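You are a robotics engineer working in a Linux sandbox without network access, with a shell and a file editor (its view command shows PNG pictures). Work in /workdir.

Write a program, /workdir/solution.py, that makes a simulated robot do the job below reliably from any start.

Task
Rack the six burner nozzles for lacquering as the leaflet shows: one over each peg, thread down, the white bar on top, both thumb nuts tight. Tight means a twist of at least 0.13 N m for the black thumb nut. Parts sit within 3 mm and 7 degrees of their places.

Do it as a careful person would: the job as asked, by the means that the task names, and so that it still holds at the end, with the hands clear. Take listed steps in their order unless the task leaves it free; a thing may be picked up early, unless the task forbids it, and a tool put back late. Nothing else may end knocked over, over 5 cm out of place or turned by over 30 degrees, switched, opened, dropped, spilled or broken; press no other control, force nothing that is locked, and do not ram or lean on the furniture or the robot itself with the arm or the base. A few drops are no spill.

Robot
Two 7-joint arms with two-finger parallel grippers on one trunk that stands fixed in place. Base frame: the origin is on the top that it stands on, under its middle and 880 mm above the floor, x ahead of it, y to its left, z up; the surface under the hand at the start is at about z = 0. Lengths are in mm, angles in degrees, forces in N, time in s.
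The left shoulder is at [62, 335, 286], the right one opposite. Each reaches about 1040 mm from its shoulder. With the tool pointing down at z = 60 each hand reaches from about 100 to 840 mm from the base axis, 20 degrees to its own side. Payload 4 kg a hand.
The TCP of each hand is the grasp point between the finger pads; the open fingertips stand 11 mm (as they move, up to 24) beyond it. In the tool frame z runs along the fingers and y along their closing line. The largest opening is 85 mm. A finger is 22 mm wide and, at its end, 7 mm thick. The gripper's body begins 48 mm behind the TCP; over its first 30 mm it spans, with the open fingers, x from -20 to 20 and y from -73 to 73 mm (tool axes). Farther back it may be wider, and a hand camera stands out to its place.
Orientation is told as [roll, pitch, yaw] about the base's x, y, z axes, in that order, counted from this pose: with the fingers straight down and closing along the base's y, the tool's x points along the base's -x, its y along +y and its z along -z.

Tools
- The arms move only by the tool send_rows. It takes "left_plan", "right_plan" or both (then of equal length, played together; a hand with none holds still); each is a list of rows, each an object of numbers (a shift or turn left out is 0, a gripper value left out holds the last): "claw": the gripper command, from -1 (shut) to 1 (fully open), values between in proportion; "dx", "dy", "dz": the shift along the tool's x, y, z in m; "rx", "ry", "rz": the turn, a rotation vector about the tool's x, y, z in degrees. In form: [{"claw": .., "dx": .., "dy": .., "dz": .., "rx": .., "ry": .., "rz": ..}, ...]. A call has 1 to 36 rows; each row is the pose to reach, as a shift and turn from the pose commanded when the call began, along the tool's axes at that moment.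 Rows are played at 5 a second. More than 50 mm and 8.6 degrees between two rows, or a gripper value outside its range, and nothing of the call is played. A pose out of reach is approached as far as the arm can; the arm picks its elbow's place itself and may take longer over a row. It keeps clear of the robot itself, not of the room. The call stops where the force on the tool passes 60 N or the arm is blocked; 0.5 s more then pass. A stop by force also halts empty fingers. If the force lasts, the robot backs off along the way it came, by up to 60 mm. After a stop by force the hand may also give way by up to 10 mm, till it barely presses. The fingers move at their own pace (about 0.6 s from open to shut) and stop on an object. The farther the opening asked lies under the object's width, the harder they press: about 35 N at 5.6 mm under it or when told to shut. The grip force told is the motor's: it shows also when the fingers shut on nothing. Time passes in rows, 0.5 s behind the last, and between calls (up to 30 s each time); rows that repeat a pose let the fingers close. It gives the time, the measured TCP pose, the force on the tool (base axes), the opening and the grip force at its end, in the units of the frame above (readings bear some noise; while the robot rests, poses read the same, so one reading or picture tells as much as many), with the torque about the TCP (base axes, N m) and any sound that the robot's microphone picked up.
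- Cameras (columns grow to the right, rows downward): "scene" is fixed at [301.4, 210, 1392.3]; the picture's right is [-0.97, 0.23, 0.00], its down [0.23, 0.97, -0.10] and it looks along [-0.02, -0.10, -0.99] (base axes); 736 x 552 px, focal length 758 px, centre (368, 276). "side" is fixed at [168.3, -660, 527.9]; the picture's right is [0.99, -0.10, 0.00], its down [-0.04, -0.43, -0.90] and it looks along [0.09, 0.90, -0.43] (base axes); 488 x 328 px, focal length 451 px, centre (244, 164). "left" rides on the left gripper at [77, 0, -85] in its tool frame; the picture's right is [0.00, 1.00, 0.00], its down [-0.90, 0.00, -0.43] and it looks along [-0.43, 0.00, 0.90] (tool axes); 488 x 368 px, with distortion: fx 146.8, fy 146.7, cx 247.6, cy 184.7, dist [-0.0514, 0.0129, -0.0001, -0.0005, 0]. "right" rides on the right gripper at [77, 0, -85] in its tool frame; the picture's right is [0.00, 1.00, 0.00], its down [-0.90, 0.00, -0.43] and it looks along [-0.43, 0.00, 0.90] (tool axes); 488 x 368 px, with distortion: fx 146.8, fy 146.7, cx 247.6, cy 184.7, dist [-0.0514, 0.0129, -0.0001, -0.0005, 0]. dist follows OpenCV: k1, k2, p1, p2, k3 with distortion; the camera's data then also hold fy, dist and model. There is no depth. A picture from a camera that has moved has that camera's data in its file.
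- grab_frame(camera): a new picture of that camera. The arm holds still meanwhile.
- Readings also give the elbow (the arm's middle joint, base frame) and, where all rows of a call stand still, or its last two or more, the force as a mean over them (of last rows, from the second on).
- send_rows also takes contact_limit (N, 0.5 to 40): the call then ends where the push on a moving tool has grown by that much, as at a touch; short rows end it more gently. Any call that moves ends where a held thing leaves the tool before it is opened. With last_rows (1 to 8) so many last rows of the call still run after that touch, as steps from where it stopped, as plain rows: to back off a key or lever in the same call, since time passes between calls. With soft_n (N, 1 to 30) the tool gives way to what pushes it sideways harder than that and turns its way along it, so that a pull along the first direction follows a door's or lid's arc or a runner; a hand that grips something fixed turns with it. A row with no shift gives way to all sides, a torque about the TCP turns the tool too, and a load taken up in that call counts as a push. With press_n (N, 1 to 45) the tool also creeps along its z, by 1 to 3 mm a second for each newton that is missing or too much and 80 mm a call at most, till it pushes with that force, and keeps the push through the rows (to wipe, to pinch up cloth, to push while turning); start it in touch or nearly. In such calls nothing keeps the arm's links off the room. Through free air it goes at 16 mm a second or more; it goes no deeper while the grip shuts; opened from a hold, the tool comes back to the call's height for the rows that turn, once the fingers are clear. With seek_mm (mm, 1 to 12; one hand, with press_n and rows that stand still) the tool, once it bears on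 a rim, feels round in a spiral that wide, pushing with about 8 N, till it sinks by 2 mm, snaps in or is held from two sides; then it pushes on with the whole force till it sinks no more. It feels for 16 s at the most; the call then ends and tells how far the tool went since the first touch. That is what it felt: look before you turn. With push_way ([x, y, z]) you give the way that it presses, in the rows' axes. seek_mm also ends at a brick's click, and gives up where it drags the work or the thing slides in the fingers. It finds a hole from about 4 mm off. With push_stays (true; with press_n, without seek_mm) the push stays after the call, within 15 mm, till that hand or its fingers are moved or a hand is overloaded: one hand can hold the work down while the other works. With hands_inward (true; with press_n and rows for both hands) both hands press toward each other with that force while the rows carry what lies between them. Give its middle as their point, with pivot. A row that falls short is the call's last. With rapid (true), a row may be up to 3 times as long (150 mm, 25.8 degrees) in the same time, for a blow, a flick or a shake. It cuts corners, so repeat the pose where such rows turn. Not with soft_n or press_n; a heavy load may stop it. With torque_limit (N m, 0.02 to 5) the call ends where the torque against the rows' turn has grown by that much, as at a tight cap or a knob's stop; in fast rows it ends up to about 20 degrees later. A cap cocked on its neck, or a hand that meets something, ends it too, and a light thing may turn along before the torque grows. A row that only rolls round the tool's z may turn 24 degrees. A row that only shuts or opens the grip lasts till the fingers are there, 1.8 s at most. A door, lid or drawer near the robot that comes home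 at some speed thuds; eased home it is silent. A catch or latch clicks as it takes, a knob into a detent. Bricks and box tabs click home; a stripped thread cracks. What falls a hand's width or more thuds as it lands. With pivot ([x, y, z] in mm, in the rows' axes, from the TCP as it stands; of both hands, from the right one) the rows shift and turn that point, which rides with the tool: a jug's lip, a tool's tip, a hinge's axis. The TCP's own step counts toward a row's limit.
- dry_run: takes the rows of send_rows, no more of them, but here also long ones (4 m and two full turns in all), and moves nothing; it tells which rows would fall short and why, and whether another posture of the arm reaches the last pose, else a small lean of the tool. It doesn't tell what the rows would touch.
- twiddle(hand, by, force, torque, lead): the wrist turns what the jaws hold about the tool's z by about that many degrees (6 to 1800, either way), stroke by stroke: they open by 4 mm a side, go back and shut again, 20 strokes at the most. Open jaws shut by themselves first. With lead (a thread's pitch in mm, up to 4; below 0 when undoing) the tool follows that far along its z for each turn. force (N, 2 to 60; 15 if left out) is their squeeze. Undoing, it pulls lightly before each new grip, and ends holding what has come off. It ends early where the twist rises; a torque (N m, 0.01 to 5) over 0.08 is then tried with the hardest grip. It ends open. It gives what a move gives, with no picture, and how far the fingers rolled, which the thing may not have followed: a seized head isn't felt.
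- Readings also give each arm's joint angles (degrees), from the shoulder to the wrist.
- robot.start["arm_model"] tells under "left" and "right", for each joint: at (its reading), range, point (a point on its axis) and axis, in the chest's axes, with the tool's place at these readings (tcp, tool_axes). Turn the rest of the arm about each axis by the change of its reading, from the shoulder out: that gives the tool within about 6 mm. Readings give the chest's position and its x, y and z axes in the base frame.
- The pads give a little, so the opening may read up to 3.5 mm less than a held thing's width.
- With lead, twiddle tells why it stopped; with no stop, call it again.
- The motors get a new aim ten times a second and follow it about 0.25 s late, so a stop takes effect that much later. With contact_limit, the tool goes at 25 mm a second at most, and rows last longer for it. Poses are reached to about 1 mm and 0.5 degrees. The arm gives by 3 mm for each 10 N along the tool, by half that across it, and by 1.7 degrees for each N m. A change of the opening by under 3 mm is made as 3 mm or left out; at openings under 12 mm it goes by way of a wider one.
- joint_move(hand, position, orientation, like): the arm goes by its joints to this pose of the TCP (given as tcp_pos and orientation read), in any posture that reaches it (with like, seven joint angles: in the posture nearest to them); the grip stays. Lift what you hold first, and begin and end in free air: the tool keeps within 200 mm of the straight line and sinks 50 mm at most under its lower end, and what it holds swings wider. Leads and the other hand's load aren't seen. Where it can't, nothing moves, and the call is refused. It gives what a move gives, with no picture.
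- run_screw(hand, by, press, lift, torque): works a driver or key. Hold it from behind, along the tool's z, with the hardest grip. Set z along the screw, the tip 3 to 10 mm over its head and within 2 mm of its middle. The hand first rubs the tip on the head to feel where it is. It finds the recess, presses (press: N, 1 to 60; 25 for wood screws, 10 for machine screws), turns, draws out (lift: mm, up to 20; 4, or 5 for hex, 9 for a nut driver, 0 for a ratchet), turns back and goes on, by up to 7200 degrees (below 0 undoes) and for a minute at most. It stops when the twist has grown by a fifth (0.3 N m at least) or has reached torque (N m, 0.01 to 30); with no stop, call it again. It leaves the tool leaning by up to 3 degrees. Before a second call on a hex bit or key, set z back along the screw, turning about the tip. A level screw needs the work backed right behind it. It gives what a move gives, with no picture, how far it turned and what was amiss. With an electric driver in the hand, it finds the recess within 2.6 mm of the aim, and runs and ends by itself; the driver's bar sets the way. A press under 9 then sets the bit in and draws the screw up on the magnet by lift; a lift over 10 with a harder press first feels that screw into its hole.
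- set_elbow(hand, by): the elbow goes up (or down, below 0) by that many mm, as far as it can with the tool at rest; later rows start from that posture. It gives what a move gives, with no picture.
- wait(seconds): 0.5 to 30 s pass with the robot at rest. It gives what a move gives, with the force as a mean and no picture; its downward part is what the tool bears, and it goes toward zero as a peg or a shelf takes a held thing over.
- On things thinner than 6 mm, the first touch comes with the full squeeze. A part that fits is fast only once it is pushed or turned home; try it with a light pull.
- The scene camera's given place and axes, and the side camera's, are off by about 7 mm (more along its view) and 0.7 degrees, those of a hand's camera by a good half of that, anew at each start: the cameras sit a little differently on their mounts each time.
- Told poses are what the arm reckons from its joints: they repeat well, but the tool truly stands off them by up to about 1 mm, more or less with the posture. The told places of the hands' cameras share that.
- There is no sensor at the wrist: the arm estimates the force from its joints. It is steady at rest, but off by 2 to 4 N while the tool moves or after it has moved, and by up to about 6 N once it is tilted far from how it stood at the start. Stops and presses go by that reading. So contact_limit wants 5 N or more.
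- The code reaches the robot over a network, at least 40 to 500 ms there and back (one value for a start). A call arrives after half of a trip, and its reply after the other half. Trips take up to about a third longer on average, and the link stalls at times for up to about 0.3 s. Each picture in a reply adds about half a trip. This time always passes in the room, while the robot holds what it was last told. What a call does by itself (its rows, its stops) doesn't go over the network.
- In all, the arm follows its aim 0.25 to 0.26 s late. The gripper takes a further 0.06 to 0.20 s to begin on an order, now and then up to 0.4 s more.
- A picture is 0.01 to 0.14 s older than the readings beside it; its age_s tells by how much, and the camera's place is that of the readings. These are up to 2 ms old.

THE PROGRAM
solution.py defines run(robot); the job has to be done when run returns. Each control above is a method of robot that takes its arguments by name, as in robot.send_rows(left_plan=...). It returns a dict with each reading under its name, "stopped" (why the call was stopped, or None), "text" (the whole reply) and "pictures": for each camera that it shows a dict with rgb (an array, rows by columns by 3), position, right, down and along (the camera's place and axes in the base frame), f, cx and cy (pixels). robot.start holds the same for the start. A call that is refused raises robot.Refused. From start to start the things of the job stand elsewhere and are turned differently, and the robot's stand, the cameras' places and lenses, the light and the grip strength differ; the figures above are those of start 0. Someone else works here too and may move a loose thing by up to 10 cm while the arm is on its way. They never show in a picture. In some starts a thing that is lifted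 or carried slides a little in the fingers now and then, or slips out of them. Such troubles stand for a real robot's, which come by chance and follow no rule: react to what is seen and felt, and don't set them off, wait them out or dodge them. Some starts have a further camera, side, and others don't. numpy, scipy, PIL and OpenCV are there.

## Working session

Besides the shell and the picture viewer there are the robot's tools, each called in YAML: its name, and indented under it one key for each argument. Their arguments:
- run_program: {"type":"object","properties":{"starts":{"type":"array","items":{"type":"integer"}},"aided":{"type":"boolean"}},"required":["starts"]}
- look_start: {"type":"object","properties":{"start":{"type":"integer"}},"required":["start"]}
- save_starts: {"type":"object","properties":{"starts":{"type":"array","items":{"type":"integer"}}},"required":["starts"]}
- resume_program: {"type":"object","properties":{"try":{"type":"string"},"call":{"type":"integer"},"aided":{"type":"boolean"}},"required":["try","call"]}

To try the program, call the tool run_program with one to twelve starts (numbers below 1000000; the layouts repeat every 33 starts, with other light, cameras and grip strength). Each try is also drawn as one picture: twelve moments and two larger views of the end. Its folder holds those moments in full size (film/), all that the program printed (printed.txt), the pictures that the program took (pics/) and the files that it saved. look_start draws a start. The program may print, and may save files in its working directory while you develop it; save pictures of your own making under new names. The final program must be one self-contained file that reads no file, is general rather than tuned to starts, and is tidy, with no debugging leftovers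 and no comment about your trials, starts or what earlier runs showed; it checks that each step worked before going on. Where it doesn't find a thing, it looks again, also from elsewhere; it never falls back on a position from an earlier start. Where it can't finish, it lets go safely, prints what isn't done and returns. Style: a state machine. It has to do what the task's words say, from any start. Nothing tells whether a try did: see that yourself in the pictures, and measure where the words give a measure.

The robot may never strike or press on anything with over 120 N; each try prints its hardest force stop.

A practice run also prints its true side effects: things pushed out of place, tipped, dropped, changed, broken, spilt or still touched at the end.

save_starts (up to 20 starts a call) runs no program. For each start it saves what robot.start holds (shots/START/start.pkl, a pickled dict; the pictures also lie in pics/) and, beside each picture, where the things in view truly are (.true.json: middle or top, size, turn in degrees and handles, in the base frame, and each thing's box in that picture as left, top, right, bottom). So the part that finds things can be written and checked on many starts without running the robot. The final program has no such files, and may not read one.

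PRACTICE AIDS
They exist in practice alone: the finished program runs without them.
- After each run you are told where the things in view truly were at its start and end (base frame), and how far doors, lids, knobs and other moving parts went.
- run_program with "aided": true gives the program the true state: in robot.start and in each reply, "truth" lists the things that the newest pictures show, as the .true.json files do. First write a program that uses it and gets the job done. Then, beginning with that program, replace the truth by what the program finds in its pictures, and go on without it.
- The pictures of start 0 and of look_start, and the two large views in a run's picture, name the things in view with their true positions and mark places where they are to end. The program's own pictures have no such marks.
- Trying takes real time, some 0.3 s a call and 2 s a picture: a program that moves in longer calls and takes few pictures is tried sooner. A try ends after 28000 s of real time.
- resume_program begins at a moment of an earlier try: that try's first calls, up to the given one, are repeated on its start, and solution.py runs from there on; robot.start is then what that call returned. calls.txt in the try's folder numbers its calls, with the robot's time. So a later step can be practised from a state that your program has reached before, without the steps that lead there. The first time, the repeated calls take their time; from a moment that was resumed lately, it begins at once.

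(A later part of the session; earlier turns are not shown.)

```bash
cd /workdir && sed -n 1,330p src/d_job.py
```

```text
# ----------------------------------------------------------------- the job

class Bench:
    """Where the rack and the parts board are, and how the working hand gets about between the tall things."""

    def __init__(self, hand):
        self.hand = hand
        self.rack = self.board = self.clutter = None
        self.first_views, self.pairs = [], []
        self.calibrated = False

    def intrusion(self, poses):
        """How deep the hand gets into the room of the cleaner, behind the board, or of the leaflet, beside it."""
        corners = np.array([from_tool(tool, HAND_OUTLINE) for tool in poses])
        x, y, z = np.moveaxis(to_frame(self.board, corners), -1, 0)
        cleaner = np.min([x + 80, y - 68, 255 - z], axis=0)
        leaflet = np.min([x - 110 - 0.75 * z, 245 - z], axis=0)
        return max(cleaner.max(), leaflet.max(), 0)

    def route(self, goal, then):
        """A clear way to the goal from which the arm also reaches the poses that follow, or None."""
        hand, here = self.hand, self.hand.aim
        if self.intrusion([goal, *then]) > 0:
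            return None
        out, back = (np.r_[from_frame(self.board, np.minimum(to_frame(self.board, end[:2]), (60, -50))), end[2:]]
                     for end in (here, goal))
        hub = [*from_frame(self.board, [-50, -130]), max(here[2], goal[2])]
        ways = [[goal], [np.r_[here[:3], goal[3:]], goal], [np.r_[goal[:3], here[3:]], goal], [out, back, goal],
                [np.r_[hub, here[3:]], np.r_[hub, goal[3:]], goal]]
        allowed = self.intrusion([here])
        return next((way for way in ways if self.intrusion(hand.spread([*way, *then], 15, 8)) <= allowed
                     and hand.reaches(*way, *then)), None)

    def travel(self, plans, width=None):
        """Go to the first pose of the first plan (a list of poses) that can be carried out; returns it, or None."""
        for plan in plans:
            way = self.route(plan[0], plan[1:])
            if way:
                self.hand.go(*way, width=width, step=14 if self.hand.laden else 40)
                return plan
        return None

    def hover(self, goals, z, what, width=None):
        """Go to height z over the first of the goals that is in reach, and return that goal."""
        plan = self.travel([[at_height(goal, z), goal] for goal in goals], width)
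        if plan is None:
            raise Setback(f"{what} is out of reach")
        return plan[1]

    def look_at(self, xy, z, yaw, period=45):
        """A view from right above xy, or None where the hand can't get there."""
        plans = [[camera_over(xy, z, turned, tilt)] for turned in wrist_yaws(yaw, period)[:5] for tilt in (0, 12)]
        return self.hand.look() if self.travel(plans) else None

    def find_fixtures(self):
        """Find the rack and the parts board from high above."""
        best = {}
        self.hand.rise(280, 40)
        for xy in ((300, 130), (280, 0), (300, 290), (220, 130)):
            self.hand.move(camera_over(xy, 280, -90))
            view = self.hand.look()
            for name, image, size, z in (("rack", view.lightness, PLATE_SIZE, PLATE_TOP),
                                         ("board", view.blueness, BOARD_SIZE, BOARD_TOP)):
                found = search_rectangle(view, image, size, z)
                note("find " + name, *found)
                best[name] = max(best.get(name, found), found, key=lambda entry: entry[0])
            if min(score for score, _ in best.values()) > 0.65:
                break
        if min(score for score, _ in best.values()) < 0.45:
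            raise Setback("the rack or the parts board wasn't found")
        self.rack = facing_right(best["rack"][1])
        self.board = best["board"][1] if self.board is None else self.board

    def measure_rack(self, yaw=None):
        """Bring the rack's frame up to date, and return the view that it was measured in."""
        for _ in range(3):
            view = self.look_at(self.rack, TRAVEL_HEIGHT, self.rack[2] if yaw is None else yaw, 90)
            if view is None:
                break
            frame, share, excess = fit_rectangle(view, self.rack, PLATE_SIZE, PLATE_TOP, ridge=14)
            note("rack", frame, share, excess)
            if share > 0.6 and abs(excess) < 1.5:
                self.rack = frame
                return view
            score, frame = search_rectangle(view, view.lightness, PLATE_SIZE, PLATE_TOP)
            if score > 0.5:
                self.rack = facing_right(frame)
            else:
                self.find_fixtures()
        raise Setback("the rack couldn't be measured")

    def first_survey(self):
        """Photograph the bench from a ring of places, and calibrate the camera on the nozzles' bores."""
        offset = np.array([-25, -30]) * (len(self.first_views) // 7 % 2)
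        views = [self.look_at(from_frame(self.board, offset + xy), (140, 115)[i % 2], -200 + 28 * i)
                 for i, xy in enumerate(SURVEY_STATIONS)]
        self.first_views = self.first_views[-9:] + [view for view in views if view]
        mount = calibrate(self.first_views)
        if mount is None:
            raise Setback("too few nozzles were seen to calibrate the camera")
        note("mount", mount)
        self.hand.mount, self.calibrated = mount, True
        for view in self.first_views:
            view.remount(mount)
        view = self.look_at(from_frame(self.board, [0, -25]), TRAVEL_HEIGHT, self.board[2] - 90)
        self.first_views += [view, self.measure_rack()] if view else [self.measure_rack()]

    def survey(self):
        """Photograph the bench, each time from the same places, and return the views."""
        if self.calibrated:
            self.pairs = [(view, self.hand.look()) for view in self.first_views if self.travel([[view.tool]])]
            note("pairs", len(self.pairs))
        else:
            self.first_survey()
            self.pairs = [(view, view) for view in self.first_views]
        self.clutter = Clutter([view for _, view in self.pairs])
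        view = min(self.clutter.views, key=lambda view: view.slant([*self.board[:2], BOARD_TOP]))
        score, frame = search_rectangle(view, view.blueness, BOARD_SIZE, BOARD_TOP)
        self.board = frame if score > 0.6 else self.board
        note("board", self.board, score)
        return self.clutter.views

    def obstacles(self, clutter, xy, radius, heights, step):
        """Points round xy where things reach these heights, and those of the rack and the board unless xy is on them."""
        blocks = [(frame, half) for frame, half in ((self.rack, np.divide(PLATE_SIZE, 2)), (self.board, np.divide(BOARD_SIZE, 2) + 5))
                  if step > 2 or box_distance(to_frame(frame, xy[:2]), 0, half) > 0] + [(self.rack, (84, 9))]
        points = np.concatenate([clutter.obstacles(xy, radius, heights, step),
                                 *(grid(frame, half, step, 0).reshape(-1, 3)[:, :2] for frame, half in blocks)])
        return points[np.abs(points - xy[:2]).max(axis=1) <= radius]

    def stray_grips(self, frame, part, tips):
        """Different upright grips on a part that lies along a frame, those with the most room first: [(pose, opening)]."""
        lasting = Clutter([view for pair in self.pairs for view in pair])
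        obstacles = self.obstacles(lasting, frame, 70, (3, 7), 1.5) if tips < 10 else np.empty((0, 2))
        shifts = list(itertools.product((0, -22, 22, -44, 44) if part is BAR else (0, -5, 5), (0, -2, 2)))
        options, grips = [], []
        for yaw in wrist_yaws(frame[2], 180 if part is BAR else 15):
            along, across = np.abs(heading(yaw - frame[2]))
            width = 24 if part is NUT else part.width * along + part.length * across
            for slack, shift in itertools.product((14, 8), shifts):
                xy = from_frame([*frame[:2], yaw], shift)
                gaps = box_distance(np.abs(to_frame([*xy, yaw], obstacles)), (0, (width + slack) / 2 + 4.5), (11, 4.5))
                cost = np.sum(ramp(gaps, 3, -4) ** 2) + np.sqrt(5 * np.abs(shift)).sum() - slack + abs(yaw + 110) / 60
                cost += 12 * across + 40 * along * across
                options.append((cost, tool_for([*xy, tips], yaw, 0, FINGER_TIP), width + slack))
        for cost, grip, opening in sorted(options, key=lambda entry: entry[0]):
            if self.intrusion([grip]) == 0 and all(np.linalg.norm(grip[:2] - other[:2]) > 7 or abs(wrap(grip[3] - other[3], 180)) > 20
                                                   for other, _ in grips):
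                grips.append((grip, opening))
                if len(grips) < 4: note("grips", cost, grip[3] - frame[2], to_frame(frame, grip[:2]), opening)
        return grips

    def find_clearing(self):
        """A frame on the bare mat with room for the hand to lean far over along its x."""
        middle = from_frame(self.board, (-200, -180))
        low, high = (self.obstacles(self.clutter, middle, 380, heights, 5.0) for heights in ((3, 7), (22, 28)))

        def cost(frame):
            near = ramp(np.linalg.norm(low - frame[:2], axis=1), 85, 25) ** 2
            lane = ramp(box_distance(to_frame(frame, high), (80, 0), (85, 55)), 15, -25) ** 2
            return 3 * near.sum() + lane.sum() / 10 + np.linalg.norm(frame[:2] - middle) / 40

        spots = grid([*middle, self.board[2]], (200, 140), 20, 0).reshape(-1, 3)[:, :2]
        frames = [np.r_[xy, yaw] for xy in spots for yaw in (-60, -30, 0) if xy[0] > 115 and xy[1] > -130]
        frames.sort(key=cost)
        for frame in frames[:40]:
            paths = [tumble_path(frame + error, NOZZLE) for error in ((-8, 8, 12), (-8, -8, -12))]
            if all(self.route(camera_over(frame, TRAVEL_HEIGHT, frame[2]), path) for path in paths):
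                note("clearing", frame, cost(frame), cost(frames[0]), to_frame(self.board, frame[:2]))
                return frame
        raise Setback("there is no room to stand a part up")

    def roomy_yaws(self, obstacles, xy, opening, yaw):
        """Yaws for a grip on something round: those with room for the fingers and near to this yaw first."""
        obstacles = obstacles[np.linalg.norm(obstacles - xy[:2], axis=1) > opening / 2]

        def cost(turned):
            gaps = box_distance(np.abs(to_frame([*xy[:2], turned], obstacles)), (0, opening / 2 + 6), (11, 7))
            return np.sum(np.clip(1 - gaps / 6, 0, 1.5) ** 2) + abs(turned - yaw) / 15

        return sorted(wrist_yaws(yaw, 15), key=cost)

    def roomier_place(self):
        """The nearest frame to which the rack can be slid so that the hand gets to all of it."""
        obstacles = self.clutter.obstacles(self.rack, 200, (3, 7))
        obstacles = obstacles[box_distance(to_frame(self.rack, obstacles), 0, np.divide(PLATE_SIZE, 2)) > 7]

        def cost(frame):
            hit = False
            for share in (0.25, 0.5, 0.75, 1.0):
                local = to_frame(self.rack + share * (frame - self.rack), obstacles)
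                hit = hit | (box_distance(local, 0, np.divide(PLATE_SIZE, 2)) < 3) | (box_distance(local, (PLATE_GRIP, 0), (11, 46)) < 0)
            return effort(frame) + hit.sum() / 4 - 5 * min(elbow_room(frame, STUDS + PEGS) - 4, 0)

        def effort(frame):
            return np.linalg.norm(frame - self.rack)

        frames = [self.rack + change for change in itertools.product(range(-40, 61, 4), range(-100, 21, 4), range(-24, 25, 4))]
        frames = sorted(frames, key=lambda frame: effort(frame) - 5 * min(elbow_room(frame, STUDS + PEGS) - 4, 0))
        best = min(frames[:800], key=cost)
        note("shift", self.rack, best - self.rack, cost(best), effort(best), elbow_room(best, STUDS + PEGS))
        return best


def tumble_path(frame, part):
    """The poses that take a part lying at a frame, raise the end that points along its x, and set it down again.

    The hand leans along the x as it grips, turns half round in the air and leans the same way as it lets go.
    """
    tilt, corner = part.tumble / 2 + 5, from_frame(frame, [2, 0])
    grip = tool_for([*corner, 1], frame[2], tilt, FINGER_CORNER)
    goal = tool_for([*corner, part.length / 2 + 2], frame[2] - 180, tilt - part.tumble, FINGER_CORNER)
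    return [at_height(grip, 80), grip, at_height(grip, 65), at_height(goal, 65), goal]


def wrist_yaws(yaw, period):
    """The yaws in the wrist's range that equal this one up to a period, nearest to it first."""
    return sorted((y for y in yaw + period * np.arange(-24, 25) if -290 < y < 50), key=lambda y: abs(y - yaw))


def facing_right(frame):
    return np.array([*frame[:2], wrap(frame[2] + 90, 180) - 90])


def elbow_room(rack, spots):
    """The margin by which the upright right hand gets to these spots along the rack, past the left arm's foot."""
    points = from_frame(rack, [(x, 0) for x in spots])
    return min(UPRIGHT_REACH - np.linalg.norm(points - RIGHT_SHOULDER, axis=1).max(),
               np.linalg.norm(points - LEFT_SHOULDER, axis=1).min() - SHOULDER_GAP)


class Job:
    """The state machine: each state is a method that returns the next state, or None at the end."""

    def __init__(self, robot):
        self.hand, self.other = Hand(robot, "right"), Hand(robot, "left")
        self.bench = Bench(self.hand)
        self.nozzles, self.misses = [], []
        self.bar_on = self.shifted = False
        self.free_pegs, self.bare_studs, self.loose_nuts = list(PEGS), list(STUDS), list(STUDS)
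        self.turned = dict.fromkeys(STUDS, 0.0)
        self.source = self.held = self.opening = None
        self.nut = self.stray = self.lying = self.clearing = None
        self.stray_top = self.rounds = self.setbacks = 0

    def left_to_do(self):
        return ", ".join(text for text, due in (
            (f"{len(self.free_pegs)} peg(s) without a nozzle", self.free_pegs), ("the bar is not on", not self.bar_on),
            (f"{len(self.bare_studs)} nut(s) not on", self.bare_studs),
            (f"{len(self.loose_nuts)} nut(s) not tight", self.loose_nuts)) if due)

    # ---- handling

    def grasp(self, grip, what):
        """Come down to a grip and shut the fingers; returns their opening."""
        hand = self.hand
        self.opening = hand.width
        hand.go(at_height(grip, min(hand.aim[2], grip[2] + 36)))
        hand.lower(grip[2], 5)
        if hand.measured[2] > grip[2] + 2.5:
            raise Setback(f"the fingers met something beside {what}")
        self.source = grip
        return hand.grip(0)

    def take(self, grip, width, what):
        if abs(self.grasp(grip, what) - width) > 2.2:
            raise Setback(f"the fingers missed {what}")

    def take_low(self, grip):
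        """Grip the fallen part with the fingertips just clear of what it lies on; returns whether they hold it."""
        hand = self.hand
        self.opening = hand.width
        hand.touch_down(grip[2])
        self.source = at_height(grip, hand.measured[2] + 1)
        hand.go(at_height(grip, self.source[2] + 3), self.source)
        note("low grip", self.source[2] - grip[2], hand.measured - self.source)
        holds = hand.grip(0) > (14 if self.stray is NOZZLE else 6)
        note("low width", hand.width)
        if not holds:
            self.release()
            hand.rise(110)
        return holds

    def lies_hub_up(self, top, grip):
        """A shallow grip tells the narrow hub of a nut that has turned over from its head."""
        width = self.grasp(tool_for(top - [0, 0, 4.5], grip[3], NUT_TILT, FINGER_CORNER), "a nut")
        note("probe", width)
        self.release()
        self.hand.rise(grip[2] + 20)
        return width < NUT_WIDTH - 4

    def set_down(self, goal):
        self.hand.touch_down(goal[2])
        note("set down", self.hand.measured - goal, self.hand.reading("force"), self.hand.width)
        self.release()
        self.hand.rise(80, 15)

    def check_held(self, width, what):
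        if abs(self.hand.width - width) > 3:
            raise Setback(f"{what} left the fingers")

    def fit_on(self, goal, slack, width, what, step=3.0):
        """Lower the held part to its goal, feeling for the fit where it stops more than the slack short, and let it go."""
        hand, z = self.hand, goal[2]
        hand.lower(z - 1, step)
        note("fit", what, hand.measured[2] - z, hand.reading("force"))
        if hand.measured[2] > z + slack:
            hand.lower(z - 1, 1.5, 6)
            note("push", what, hand.measured[2] - z, hand.reading("force"))
        for radius in (2.5, 4):
            self.check_held(width, what)
            if hand.measured[2] > z + slack:
                hand.feel_in(radius)
                note("seek", what, hand.measured - goal, hand.reading("force"), hand.reply["stopped"])
        self.check_held(width, what)
        if hand.measured[2] > z + slack or np.linalg.norm((hand.measured - goal)[:2]) > 4.5:
            raise Setback(f"{what} didn't go on")
        self.release()

    def release(self):
        self.hand.grip(self.opening)
        self.source = None

    @property
    def tilt(self):
        """The tilt with which the held part was taken."""
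        return self.source[4:] @ heading(self.source[3] + 90)
```

```bash
cd /workdir && sed -n 331,700p src/d_job.py
```

```text
    def search_for(self, part):
        self.stray = part
        self.bench.survey()
        return self.find_stray

    # ---- states

    def park_other_arm(self):
        self.other.move(at_height(self.other.aim, max(400, self.other.aim[2])), pose((150, 720), 400, 40))
        return self.choose_step

    def choose_step(self):
        if self.bench.rack is None:
            return self.find_fixtures
        if self.free_pegs and not self.nozzles:
            return self.find_nozzles
        if not self.shifted and elbow_room(self.bench.rack, self.free_pegs[:1] or STUDS) < 0:
            return self.shift_rack
        if self.free_pegs:
            return self.pick_nozzle
        if not self.bar_on:
            return self.pick_bar
        if any(self.turned[x] < FREE_TURN for x in self.loose_nuts if x not in self.bare_studs):
            return self.run_nut_down
        if self.bare_studs:
            return self.find_nut
        return self.tighten_nut if self.loose_nuts else self.withdraw

    def regroup(self):
        """After a setback: put back what is still held, and get the hand clear."""
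        hand = self.hand
        self.nozzles = []
        if self.source is not None:
            if hand.width > 5 and np.linalg.norm(hand.aim - self.source) > 4:
                hand.rise(step=8)
                self.bench.hover([self.source], TRAVEL_HEIGHT, "the part's place")
                hand.lower(self.source[2])
            self.release()
        hand.grip(max(hand.width, 26))
        hand.move(at_height(hand.aim, max(hand.aim[2], TRAVEL_HEIGHT)), step=15)
        return self.check_rack if self.bench.calibrated and self.free_pegs else self.choose_step

    def find_fixtures(self):
        self.bench.find_fixtures()
        return self.choose_step

    def find_nozzles(self):
        bench = self.bench
        found = find_bores(bench.survey(), [*from_frame(bench.board, [-90, -170]), bench.board[2]], (280, 250))
        note("nozzles", [np.r_[xy, score] for xy, score in found])
        found = [xy for xy, score in found if score > 0.9 and box_distance(to_frame(bench.rack, xy), 0, (85, 8)) > 0]
        self.nozzles = sorted(found[:len(self.free_pegs)], key=lambda xy: np.linalg.norm(xy - bench.rack[:2]))
        self.stray = NOZZLE
        return self.choose_step if self.nozzles else self.find_stray

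    def find_stray(self):
        """Find a part that has fallen, by what has changed since the first survey."""
        bench, part, found = self.bench, self.stray, []
        for z in range(8, 60, 10) if part is BAR else [part.width / 2]:
            points = grid([*from_frame(bench.board, [-110, -150]), 0], (300, 300), 1.5, z)
            on_board, on_rack = (to_frame(frame, points[..., :2]) for frame in (bench.board, bench.rack))
            allowed = 1.0 * (on_board[..., 1] < 85) * ((part is BAR) | (box_distance(on_rack, 0, (88, 13)) > 0))
            for xy in self.misses:
                allowed[np.linalg.norm(points[..., :2] - xy, axis=2) < 20] *= 0.75
            plan = newness(bench.pairs, points, part, part is not NOZZLE and box_distance(on_board, 0, (90, 50)) < 0)
            score, index, yaw = find_patch(plan, 1.5, part, allowed)
            found.append((score, *points[index], yaw))
        score, x, y, self.stray_top, yaw = max(found)
        note("stray", part.name, max(found))
        if score < 0.22:
            raise Setback(f"a {part.name} is missing")
        self.lying, self.rounds = np.array([x, y, yaw]), 0
        self.clearing = np.r_[from_frame(bench.board, [0, -25]), bench.board[2]] if part is BAR else bench.find_clearing()
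        self.misses += [] if part is BAR else [(x, y)]
        return self.fetch_stray

    def fetch_stray(self):
        """Take the fallen part as it lies, and lay it along the clearing. That of the bar is its place on the board."""
        bench, hand, part = self.bench, self.hand, self.stray
        height = 70 if part is not BAR and np.linalg.norm((self.lying - self.clearing)[:2]) < 45 else 110
        tips = self.stray_top - 5 if part is BAR else 0
        for grip, opening in bench.stray_grips(self.lying, part, tips)[:2 if part is BAR else 4]:
            grips = [pose(grip, grip[2], yaw) for yaw in wrist_yaws(grip[3], 180)]
            plan = bench.travel([[at_height(grip, height), grip] for grip in grips], opening)
            if plan and self.take_low(plan[1]):
                break
        else:
            return self.drag_stray
        grip = self.source
        hand.rise(height)
        xy = from_frame(self.clearing, to_frame(self.lying, grip[:2]))
        yaw = self.clearing[2] + grip[3] - self.lying[2]
        # A bar that is held on edge is set down aslant, so that it tips over onto its face.
        lean = lean_toward(self.clearing[2] - 90, 30 * (part is BAR and hand.width < 14))
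        goals = [pose(xy, FINGER_TIP[2] + (part is BAR) * 12, turned, lean) for turned in wrist_yaws(yaw, 360) + wrist_yaws(yaw, 180)]
        self.set_down(bench.hover(goals, height, "the clearing"))
        return self.choose_step if part is BAR else self.inspect_stray

    def drag_stray(self):
        """Where the fingers can't get beside a bar that lies against the rack, draw it away under the fingertips."""
        bench, hand = self.bench, self.hand
        xy = from_frame(facing_right(self.lying), [45, 0])
        side = to_frame(bench.rack, xy)[1]
        if self.stray is BAR and self.stray_top < PLATE_TOP and 30 < abs(side) < 60:
            touch = bench.hover([tool_for([*xy, BAR_THICKNESS], facing_right(self.lying)[2], 0, FINGER_TIP)], 110, "the bar", 0)
            hand.touch_down(touch[2])
            hand.move(hand.aim + np.r_[20 * np.sign(side) * heading(bench.rack[2] + 90), 0, 0, 0, 0], step=3, press_n=10)
        raise Setback(f"the fingers couldn't take a fallen {self.stray.name}")

    def inspect_stray(self):
        """See from close by whether the part in the clearing stands, and else which way it points."""
        part, clearing = self.stray, self.clearing
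        view = self.bench.look_at(clearing, 70, clearing[2], 360)
        self.rounds += 1
        if view is None or self.rounds > 10:
            raise Setback(f"a fallen {part.name} couldn't be stood up")
        score, self.lying = locate_lying(view, clearing, part)
        top, bore = (locate_bore if part is NOZZLE else locate_nut)(view, np.r_[self.lying[:2], part.length], 10 if part is NOZZLE else 4)
        self.lying[2] = clearing[2] + wrap(self.lying[2] - clearing[2], 360 if part is NOZZLE else 180)
        note("inspect", score, bore, self.lying - clearing)
        if score < 0.3:
            raise Setback(f"the {part.name} has left the clearing")
        if bore > 0.9:
            self.nozzles, self.nut = [top[:2]], (top, np.empty((0, 2)))
            return self.pick_nozzle if part is NOZZLE else self.pick_nut
        if part is NUT and self.rounds % 4 == 0:
            self.lying[2] = clearing[2] + 70
        return self.tumble_stray if abs(self.lying[2] - clearing[2]) < 15 else self.fetch_stray

    def tumble_stray(self):
        path = self.bench.travel([tumble_path(self.lying, self.stray)], self.stray.width + 14)
        if path is None:
            return self.fetch_stray
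        if self.take_low(path[1]):
            self.hand.go(*path[2:4], step=20)
            self.set_down(path[4])
        return self.inspect_stray

    def shift_rack(self):
        """Slide the rack a little, by its plate, where the hand can't get to all of it."""
        bench, hand = self.bench, self.hand
        bench.measure_rack()
        start, end = bench.rack, bench.roomier_place()
        grip, goal = (pose(from_frame(frame, [PLATE_GRIP, 0]), 21, frame[2]) for frame in (start, end))
        if not bench.travel([[at_height(grip, 105), grip, goal, at_height(goal, 105)]], PLATE_SIZE[1] + 9):
            self.shifted = True
            raise Setback("the rack's plate is out of reach")
        self.take(grip, PLATE_SIZE[1], "the rack")
        self.source = None
        hand.move(goal, step=4, turn=2, touching=True, contact_limit=15)
        self.release()
        bench.rack = np.r_[from_frame([*hand.aim[:2], hand.aim[3]], [-PLATE_GRIP, 0]), hand.aim[3]]
        self.shifted = True
        hand.rise(105)
        return self.check_rack

    def check_rack(self):
        """See where the rack is, and which pegs carry a nozzle."""
        view = self.bench.measure_rack()
        if not self.bar_on:
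            self.free_pegs = [x for x in PEGS if not shows_nozzle(view, self.bench.rack, x)]
        return self.choose_step

    def pick_nozzle(self):
        bench, hand, xy = self.bench, self.hand, self.nozzles.pop(0)
        top, opening = np.r_[xy, NOZZLE_HEIGHT], NOZZLE_WIDTH + 10
        yaws = bench.roomy_yaws(bench.clutter.obstacles(xy), xy, opening, bench.rack[2])
        grip = bench.hover([tool_for(top, yaw, 0, NOZZLE_GRIP) for yaw in yaws[:10]], 105, "a nozzle", opening)
        centre, score = locate_bore(hand.look(), top, 5)
        note("hover", xy, centre - top, score, grip[3])
        if score < 0.8 or np.linalg.norm(centre - top) > 3:
            raise Setback("a nozzle is no longer where it was seen")
        self.take(grip, NOZZLE_WIDTH, "a nozzle")
        view = hand.look()
        centre, score = locate_bore(view, top, 5)
        note("grip", hand.width, to_tool(view.tool, centre), score, to_tool(view.tool, top))
        self.held = to_tool(view.tool, centre if abs(to_tool(view.tool, centre)[1]) < 1.2 else top) * [1, 0, 1]
        hand.rise(105)
        return self.place_nozzle

    def place_nozzle(self):
        bench, hand = self.bench, self.hand
        top = from_frame(bench.rack, [self.free_pegs[0], 0, NOZZLE_TOP_ON_RACK])
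        goal = bench.hover([tool_for(top, bench.rack[2], 0, self.held)], 115, "a peg")
        hand.go(at_height(goal, 92), step=15)
        self.fit_on(goal, 11, NOZZLE_WIDTH, "the nozzle")
        hand.rise(105)
        return self.check_rack

    def pick_bar(self):
        bench, hand = self.bench, self.hand
        hand.rise(105)
        view = bench.look_at(from_frame(bench.board, [0, -25]), 105, bench.board[2] - 90)
        if view is None:
            raise Setback("the parts board is out of reach")
        score, frame = search_rectangle(view, view.lightness, BAR_SIZE, BAR_TOP_ON_BOARD)
        frame, share, excess = fit_rectangle(view, frame, BAR_SIZE, BAR_TOP_ON_BOARD)
        note("bar", score, frame, share, excess)
        if share < 0.6 or max(abs(to_frame(frame, from_frame(bench.board, xy))[1]) for xy in BAR_RESTS) > 14:
            return self.search_for(BAR)
        if self.stray is BAR:
            bench.measure_rack()
        top, yaw = np.r_[frame[:2], BAR_TOP_ON_BOARD], wrap(frame[2], 180)
        grips = [tool_for(top, turned, tilt, BAR_GRIP) for tilt in (0, 22, 32) for turned in wrist_yaws(yaw, 180)]
        grip = bench.hover(grips, 105, "the bar", BAR_SIZE[1] + 12)
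        self.take(grip, BAR_SIZE[1], "the bar")
        view = hand.look()
        hole, radius, scatter = fit_circle(view, from_frame([*top[:2], grip[3]], [STUDS[1], 0, top[2]]), BAR_HOLE)
        self.held = to_tool(view.tool, hole) * [1, 0, 1]
        note("bar grip", hand.width, to_tool(view.tool, hole), radius, scatter, to_frame([*top[:2], grip[3]], hole), self.tilt)
        if scatter > 0.4 or abs(radius - BAR_HOLE) > 1:
            raise Setback("the bar is no longer where it was seen")
        hand.rise(110 + 1.5 * self.tilt)
        return self.place_bar

    def place_bar(self):
        bench, hand = self.bench, self.hand
        stud = from_frame(bench.rack, [STUDS[1], 0, BAR_TOP_ON_RACK])
        goal = bench.hover([tool_for(stud, bench.rack[2], self.tilt, self.held)], 115, "the rack")
        hand.go(at_height(goal, goal[2] + 31), step=15)
        view = hand.look()
        hole, radius, scatter = fit_circle(view, from_tool(view.tool, self.held), BAR_HOLE)
        note("bar over", hand.width, to_tool(view.tool, hole) - self.held, radius, scatter)
        self.fit_on(goal, 8, BAR_SIZE[1], "the bar", 2.0)
        hand.rise()
        view = bench.measure_rack()
        self.bar_on = not any(shows_nozzle(view, bench.rack, x) for x in PEGS)
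        return self.choose_step

    def find_nut(self):
        bench = self.bench
        points = grid(bench.board, (96, 56), 0.5, BOARD_TOP + NUT_HEIGHT)
        bench.measure_rack()
        for x in (-45, 45, 0):
            view = bench.look_at(from_frame(bench.board, [x, 5]), 105, bench.board[2] - 90)
            nuts = find_nuts(view, points, 0.5) if view else []
            if nuts:
                blocks = [grid([*from_frame(bench.board, xy), bench.board[2]], (5, 15), 1.5, 0) for xy in BAR_RESTS]
                blocks += [grid([*nut[:2], 0], (10, 10), 1.5, 0) for nut in nuts[1:]]
                self.nut = locate_nut(view, nuts[0], 2)[0], np.concatenate([block.reshape(-1, 3)[:, :2] for block in blocks])
                return self.pick_nut
        return self.search_for(NUT)

    def pick_nut(self):
        bench, hand, opening = self.bench, self.hand, NUT_WIDTH + 10
        top, obstacles = self.nut
        yaws = bench.roomy_yaws(obstacles, top, opening, bench.board[2] - 90)
        grip = bench.hover([tool_for(top, yaw, NUT_TILT, NUT_GRIP) for yaw in yaws], 105, "a nut", opening)
        hand.go(at_height(grip, grip[2] + 28))
        centre, score = locate_nut(hand.look(), top, 5)
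        note("nut hover", centre - top, score, grip[3])
        if score < 0.4 or np.linalg.norm(centre - top) > 3.5:
            raise Setback("a nut is no longer where it was seen")
        if self.setbacks and self.lies_hub_up(top, grip):
            hand.rise(105)
            if top[2] > NUT_HEIGHT:
                self.stray, self.clearing, self.rounds = NUT, bench.find_clearing(), 0
            self.lying = np.r_[top[:2], self.clearing[2]]
            return self.fetch_stray if top[2] > NUT_HEIGHT else self.tumble_stray
        self.take(grip, NUT_WIDTH, "a nut")
        view = hand.look()
        seen, score = locate_nut(view, centre, 5)
        note("nut grip", hand.width, to_tool(view.tool, top), to_tool(view.tool, seen), score)
        if score < 0.3 or np.linalg.norm(seen - centre) > 2.5:
            raise Setback("the nut doesn't sit between the fingers")
        self.held = to_tool(view.tool, top) * [1, 0, 1]
        hand.rise(75)
        return self.place_nut

    def place_nut(self):
        bench, hand = self.bench, self.hand
        top = from_frame(bench.rack, [self.bare_studs[0], 0, NUT_TOP_AT_FIRST])
        # Touching the bar beside the stud tells how deep the nut now sits in the fingers.
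        inward = np.r_[0.3 * (bench.rack[:2] - top[:2]), 0, 0, 0, 0]
        beside = bench.hover([tool_for(top, yaw, self.tilt, self.held) + inward for yaw in wrist_yaws(bench.rack[2], 30)], 112, "a stud")
        goal, gap = beside - inward, NUT_TOP_AT_FIRST - NUT_HEIGHT - BAR_TOP_ON_RACK
        hand.go(at_height(beside, goal[2] + 8), step=12)
        hand.lower(goal[2] - gap - 4, 2, 6)
        self.check_held(NUT_WIDTH, "the nut")
        note("nut touch", hand.measured[2] + gap - goal[2], hand.reading("force"))
        goal[2] = hand.measured[2] + gap
        view = hand.look()
        note("nut over", hand.width, self.held)
        hand.go(at_height(beside, goal[2] + 16), at_height(goal, goal[2] + 16), at_height(goal, goal[2] + 13), step=8)
        self.fit_on(goal, 3, NUT_WIDTH, "the nut", 1.5)
        hand.rise(110)
        self.bare_studs.pop(0)
        return self.choose_step

    def straddle_nut(self, x):
        """Bring the open fingers round the nut on a stud; returns that pose and the room for a stroke."""
        bench, hand = self.bench, self.hand
        bench.measure_rack()
        top = from_frame(bench.rack, [x, 0, self.nut_top(x)])
        plans = []
        for stroke, yaw in itertools.product((120, 75), (-20, 0, 20, -180, -60, -160, -100)):
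            start = tool_for(top, yaw, 0, NUT_TURNING_GRIP)
            plans.append([at_height(start, 110), start, start - [0, 0, 0, stroke, 0, 0]])
        plan = bench.travel(plans, NUT_WIDTH + 8)
        if plan is None:
            raise Setback("there is no room to turn a nut")
        hand.lower(plan[1][2])
        if hand.grip(NUT_WIDTH - 6) < NUT_WIDTH - 3:
            self.bare_studs.append(x)
            self.turned[x] = 0.0
            raise Setback("a nut is not on its stud")
        hand.grip(NUT_WIDTH + 8)
        note("straddle", x, plan[1], plan[1][3] - plan[2][3])
        return plan[1], plan[1][3] - plan[2][3]

    def nut_top(self, x):
        return max(NUT_TOP_AT_FIRST - NUT_PITCH * self.turned[x] / 360, BAR_TOP_ON_RACK + NUT_HEIGHT)

    def turn_nut(self, x, start, stroke, total, twist=SEATING_TWIST):
        """Turn a nut, stroke by stroke, until it has gone this far in all; returns whether it reached the twist first."""
        hand, reached = self.hand, False
        while self.turned[x] < total and not reached:
            rolled, reached = hand.screw(np.clip(total - self.turned[x], 10, stroke), twist)
            self.turned[x] += rolled
            note("twiddle", x, self.turned[x], hand.aim - start, reached, twist)
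            hand.go(at_height(start, self.nut_top(x) + NUT_TURNING_GRIP[2]), width=NUT_WIDTH + 8)
        return reached

    def run_nut_down(self):
        """Spin a nut down to just above the bar, so that the two can be tightened evenly."""
        x = next(x for x in STUDS if x not in self.bare_studs and self.turned[x] < FREE_TURN)
        stuck = self.turn_nut(x, *self.straddle_nut(x), FREE_TURN)
        self.hand.rise(110)
        if stuck:
            raise Setback("a nut got stiff before it was down")
        return self.choose_step

    def tighten_nut(self):
        """Seat a nut and nip it up. It counts as tight when it is found seated; else both are tried again."""
        x = self.loose_nuts[-1]
        before = self.turned[x]
        start, stroke = self.straddle_nut(x)
        if not self.turn_nut(x, start, stroke, before + 720):
            raise Setback("a nut turns without getting tight")
        self.loose_nuts = self.loose_nuts[:-1] if self.turned[x] < before + 10 else [x, -x]
        for _ in range(2):
            self.turn_nut(x, start, stroke, self.turned[x] + 20, FINAL_TWIST)
        self.hand.rise(110)
        return self.choose_step

    def withdraw(self):
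        self.bench.measure_rack()
        self.hand.rise(220)


def run(robot):
    job = Job(robot)
    state = job.park_other_arm
    while state and job.setbacks <= MOST_SETBACKS:
        try:
            state = state()
        except Setback as reason:
            print(f"{state.__name__}: {str(reason).split(';')[0].split(': ')[-1]}")
            note("setback", str(reason)[:80])
            state, job.setbacks = job.regroup, job.setbacks + 1
    print("Not done: " + job.left_to_do() if job.left_to_do() else "Done.")
```

```bash
cd /workdir && cat lg.py sm.py vw.py ed.py; ls runs | tail -20
```

```text
import pickle,sys,glob,numpy as np,cv2
np.set_printoptions(suppress=True,linewidth=250,precision=2)
def path(run,st): return glob.glob(f'/workdir/runs/{int(run):03d}_start{st}/log.pkl')[0]
def load(run,st): return pickle.load(open(path(run,st),'rb'))
def starts(run): return sorted(int(p.split('start')[1].split('/')[0]) for p in glob.glob(f'/workdir/runs/{int(run):03d}_start*/log.pkl'))
def pic(e):
    p=next(iter(e['pictures'].values())); return dict(p,rgb=cv2.imdecode(p['rgb'],1))
def fmt(v):
    if isinstance(v,str): return v.replace('\n','|')
    if isinstance(v,(list,tuple)): return '('+' '.join(map(fmt,v))+')'
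    if isinstance(v,np.ndarray) and v.ndim: return '['+' '.join(map(fmt,v))+']'
    if v is None or isinstance(v,(bool,np.bool_)): return str(v)
    return ('%.2f'%v if abs(v)<3 else '%.1f'%v).rstrip('0').rstrip('.')
KINDS={'burner nozzle':'nz','steel lacquering rack':'rack','white keeper bar':'bar','black thumb nut':'nut'}
def held(e,tcp):
    out=[]
    for t in e.get('truth') or []:
        if t['name'] in KINDS and (np.linalg.norm(np.array(t['centre'])-tcp)<45 or t['tilt']>3): out.append('%s%s y%d t%d'%(KINDS[t['name']],fmt(np.array(t['centre'])-tcp),t['yaw'],t['tilt']))
    return ' '.join(out)
def show(run,st,tags=None,lo=0,hi=10**9):
    tcp=None
    for i,e in enumerate(load(run,st)):
        if 'right_tcp_pos' in e: tcp=np.array(e['right_tcp_pos']); clock=e['clock']
        if not lo<=i<=hi: continue
        if e['call']=='note':
            if (not tags and e['tag'] not in ('shade','twiddle')) or any(e['tag'].startswith(t) for t in tags or []): print(i,'%.0fs'%clock,e['tag'],*map(fmt,e['values']))
        elif e['call']=='grab_frame':
            if (not tags or 'pic' in tags) and held(e,tcp): print(i,'  pic',held(e,tcp))
        elif e.get('stopped') and (not tags or 'stop' in tags): print(i,'  STOP',e['stopped'][:70],fmt(tcp))
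if __name__=='__main__':
    a=sys.argv
    for st in (starts(a[1]) if a[2]=='all' else a[2].split(',')):
        print('==',st); show(a[1],st,a[3].split(',') if len(a)>3 and a[3] else None,*map(int,a[4:6]))
def views(run,st,S):
    """[(index, View, truth, following note tag)] with the run's calibrated mount"""
    L=load(run,st); m=[e['values'][0] for e in L if e.get('tag')=='mount']; m=m[0] if m else np.zeros(6); out=[]
    h=S.Hand.__new__(S.Hand); h.aim=np.array([0,0,0,-110.,0,0])
    for i,e in enumerate(L):
        if 'right_tcp_pos' in e: h.reply=e
        if e['call']=='grab_frame':
            h.side=e['kw']['camera']; p=pic(e); v=S.View(p,h.measured,m); v.rgb=p['rgb']; v.truth=e.get('truth') or []; v.i=i; v.width=h.width
            v.tag=L[i+1]['tag'] if i+1<len(L) and L[i+1]['call']=='note' else ''; v.note=L[i+1].get('values') if v.tag else None; out.append(v)
    return out
def tr(v,k): return [t for t in v.truth if KINDS.get(t['name'])==k]
# compact per-start summary of a run
import sys,lg,numpy as np
for st in lg.starts(sys.argv[1]):
    L=lg.load(sys.argv[1],st); out=[]
    for e in L:
        t,v=e.get('tag'),e.get('values')
        if e.get('heard'): out.append('<%s>'%e['heard'])
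        if t=='agreement': out.append('cal%d'%v[1])
        if t in('fit','push') and (abs(v[1])>1.5 or t=='push'): out.append('%s:%s%.1f'%(t,v[0][4:7],v[1]))
        if t=='seek': out.append('seek'+lg.fmt(v[1][:3]))
        if t=='nut touch' and abs(v[0])>1: out.append('touch%.1f'%v[0])
        if t=='straddle': out.append('|'+'AB'[int(v[0]<0)])
        if t=='twiddle' and (v[1]>2100 or v[3]): out.append('%d%s'%(v[1]-2100,'!' if v[3] else ''))
        if t=='setback': out.append('['+v[0][:45]+']')
    print(st,' '.join(out))
import cv2, numpy as np, pickle
def sheet(ims, cols, name, scale=1, labels=None, interp=cv2.INTER_CUBIC):
    ims=[cv2.resize(np.ascontiguousarray(i),None,fx=scale,fy=scale,interpolation=interp) for i in ims]
    h=max(i.shape[0] for i in ims); w=max(i.shape[1] for i in ims)
    rows=(len(ims)+cols-1)//cols
    out=np.zeros((rows*h,cols*w,3),np.uint8)
    for k,i in enumerate(ims):
        if i.ndim==2: i=np.dstack([i]*3)
        i=np.ascontiguousarray(np.clip(i,0,255).astype(np.uint8))
        if labels is not None: cv2.putText(i,str(labels[k]),(2,12),cv2.FONT_HERSHEY_SIMPLEX,0.42,(255,255,0),1,cv2.LINE_AA)
        out[k//cols*h:k//cols*h+i.shape[0],k%cols*w:k%cols*w+i.shape[1]]=i
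    cv2.imwrite(f'/workdir/v/{name}.png',out[...,::-1])
import re
def sub(f,a,b,n=1):
    p='/workdir/src/'+f+'.py'; s=open(p).read(); assert s.count(a)>=1 and (n==0 or s.count(a)==n),(s.count(a),a); open(p,'w').write(s.replace(a,b))
def setdef(f,name,new):
    """replace a function or method (by name) with new text"""
    p='/workdir/src/'+f+'.py'; L=open(p).read().split('\n')
    I=[i for i,l in enumerate(L) if re.match(r'\s*(def|class) '+name+r'\b',l)]; assert len(I)==1,(name,I); i=I[0]; ind=len(L[i])-len(L[i].lstrip()); j=i+1
    while j<len(L) and (not L[j].strip() or len(L[j])-len(L[j].lstrip())>ind): j+=1
    while not L[j-1].strip(): j-=1
    open(p,'w').write('\n'.join(L[:i]+(new.strip('\n').split('\n') if new else [])+L[j+(0 if new else 1 if ind else 2):]))
022_start11
022_start3
022_start7
023_start0
024_start1
024_start10
024_start2
024_start4
024_start5
024_start6
025_start13
025_start14
025_start15
025_start19
025_start8
026_start20
026_start23
026_start25
026_start27
026_start30
```

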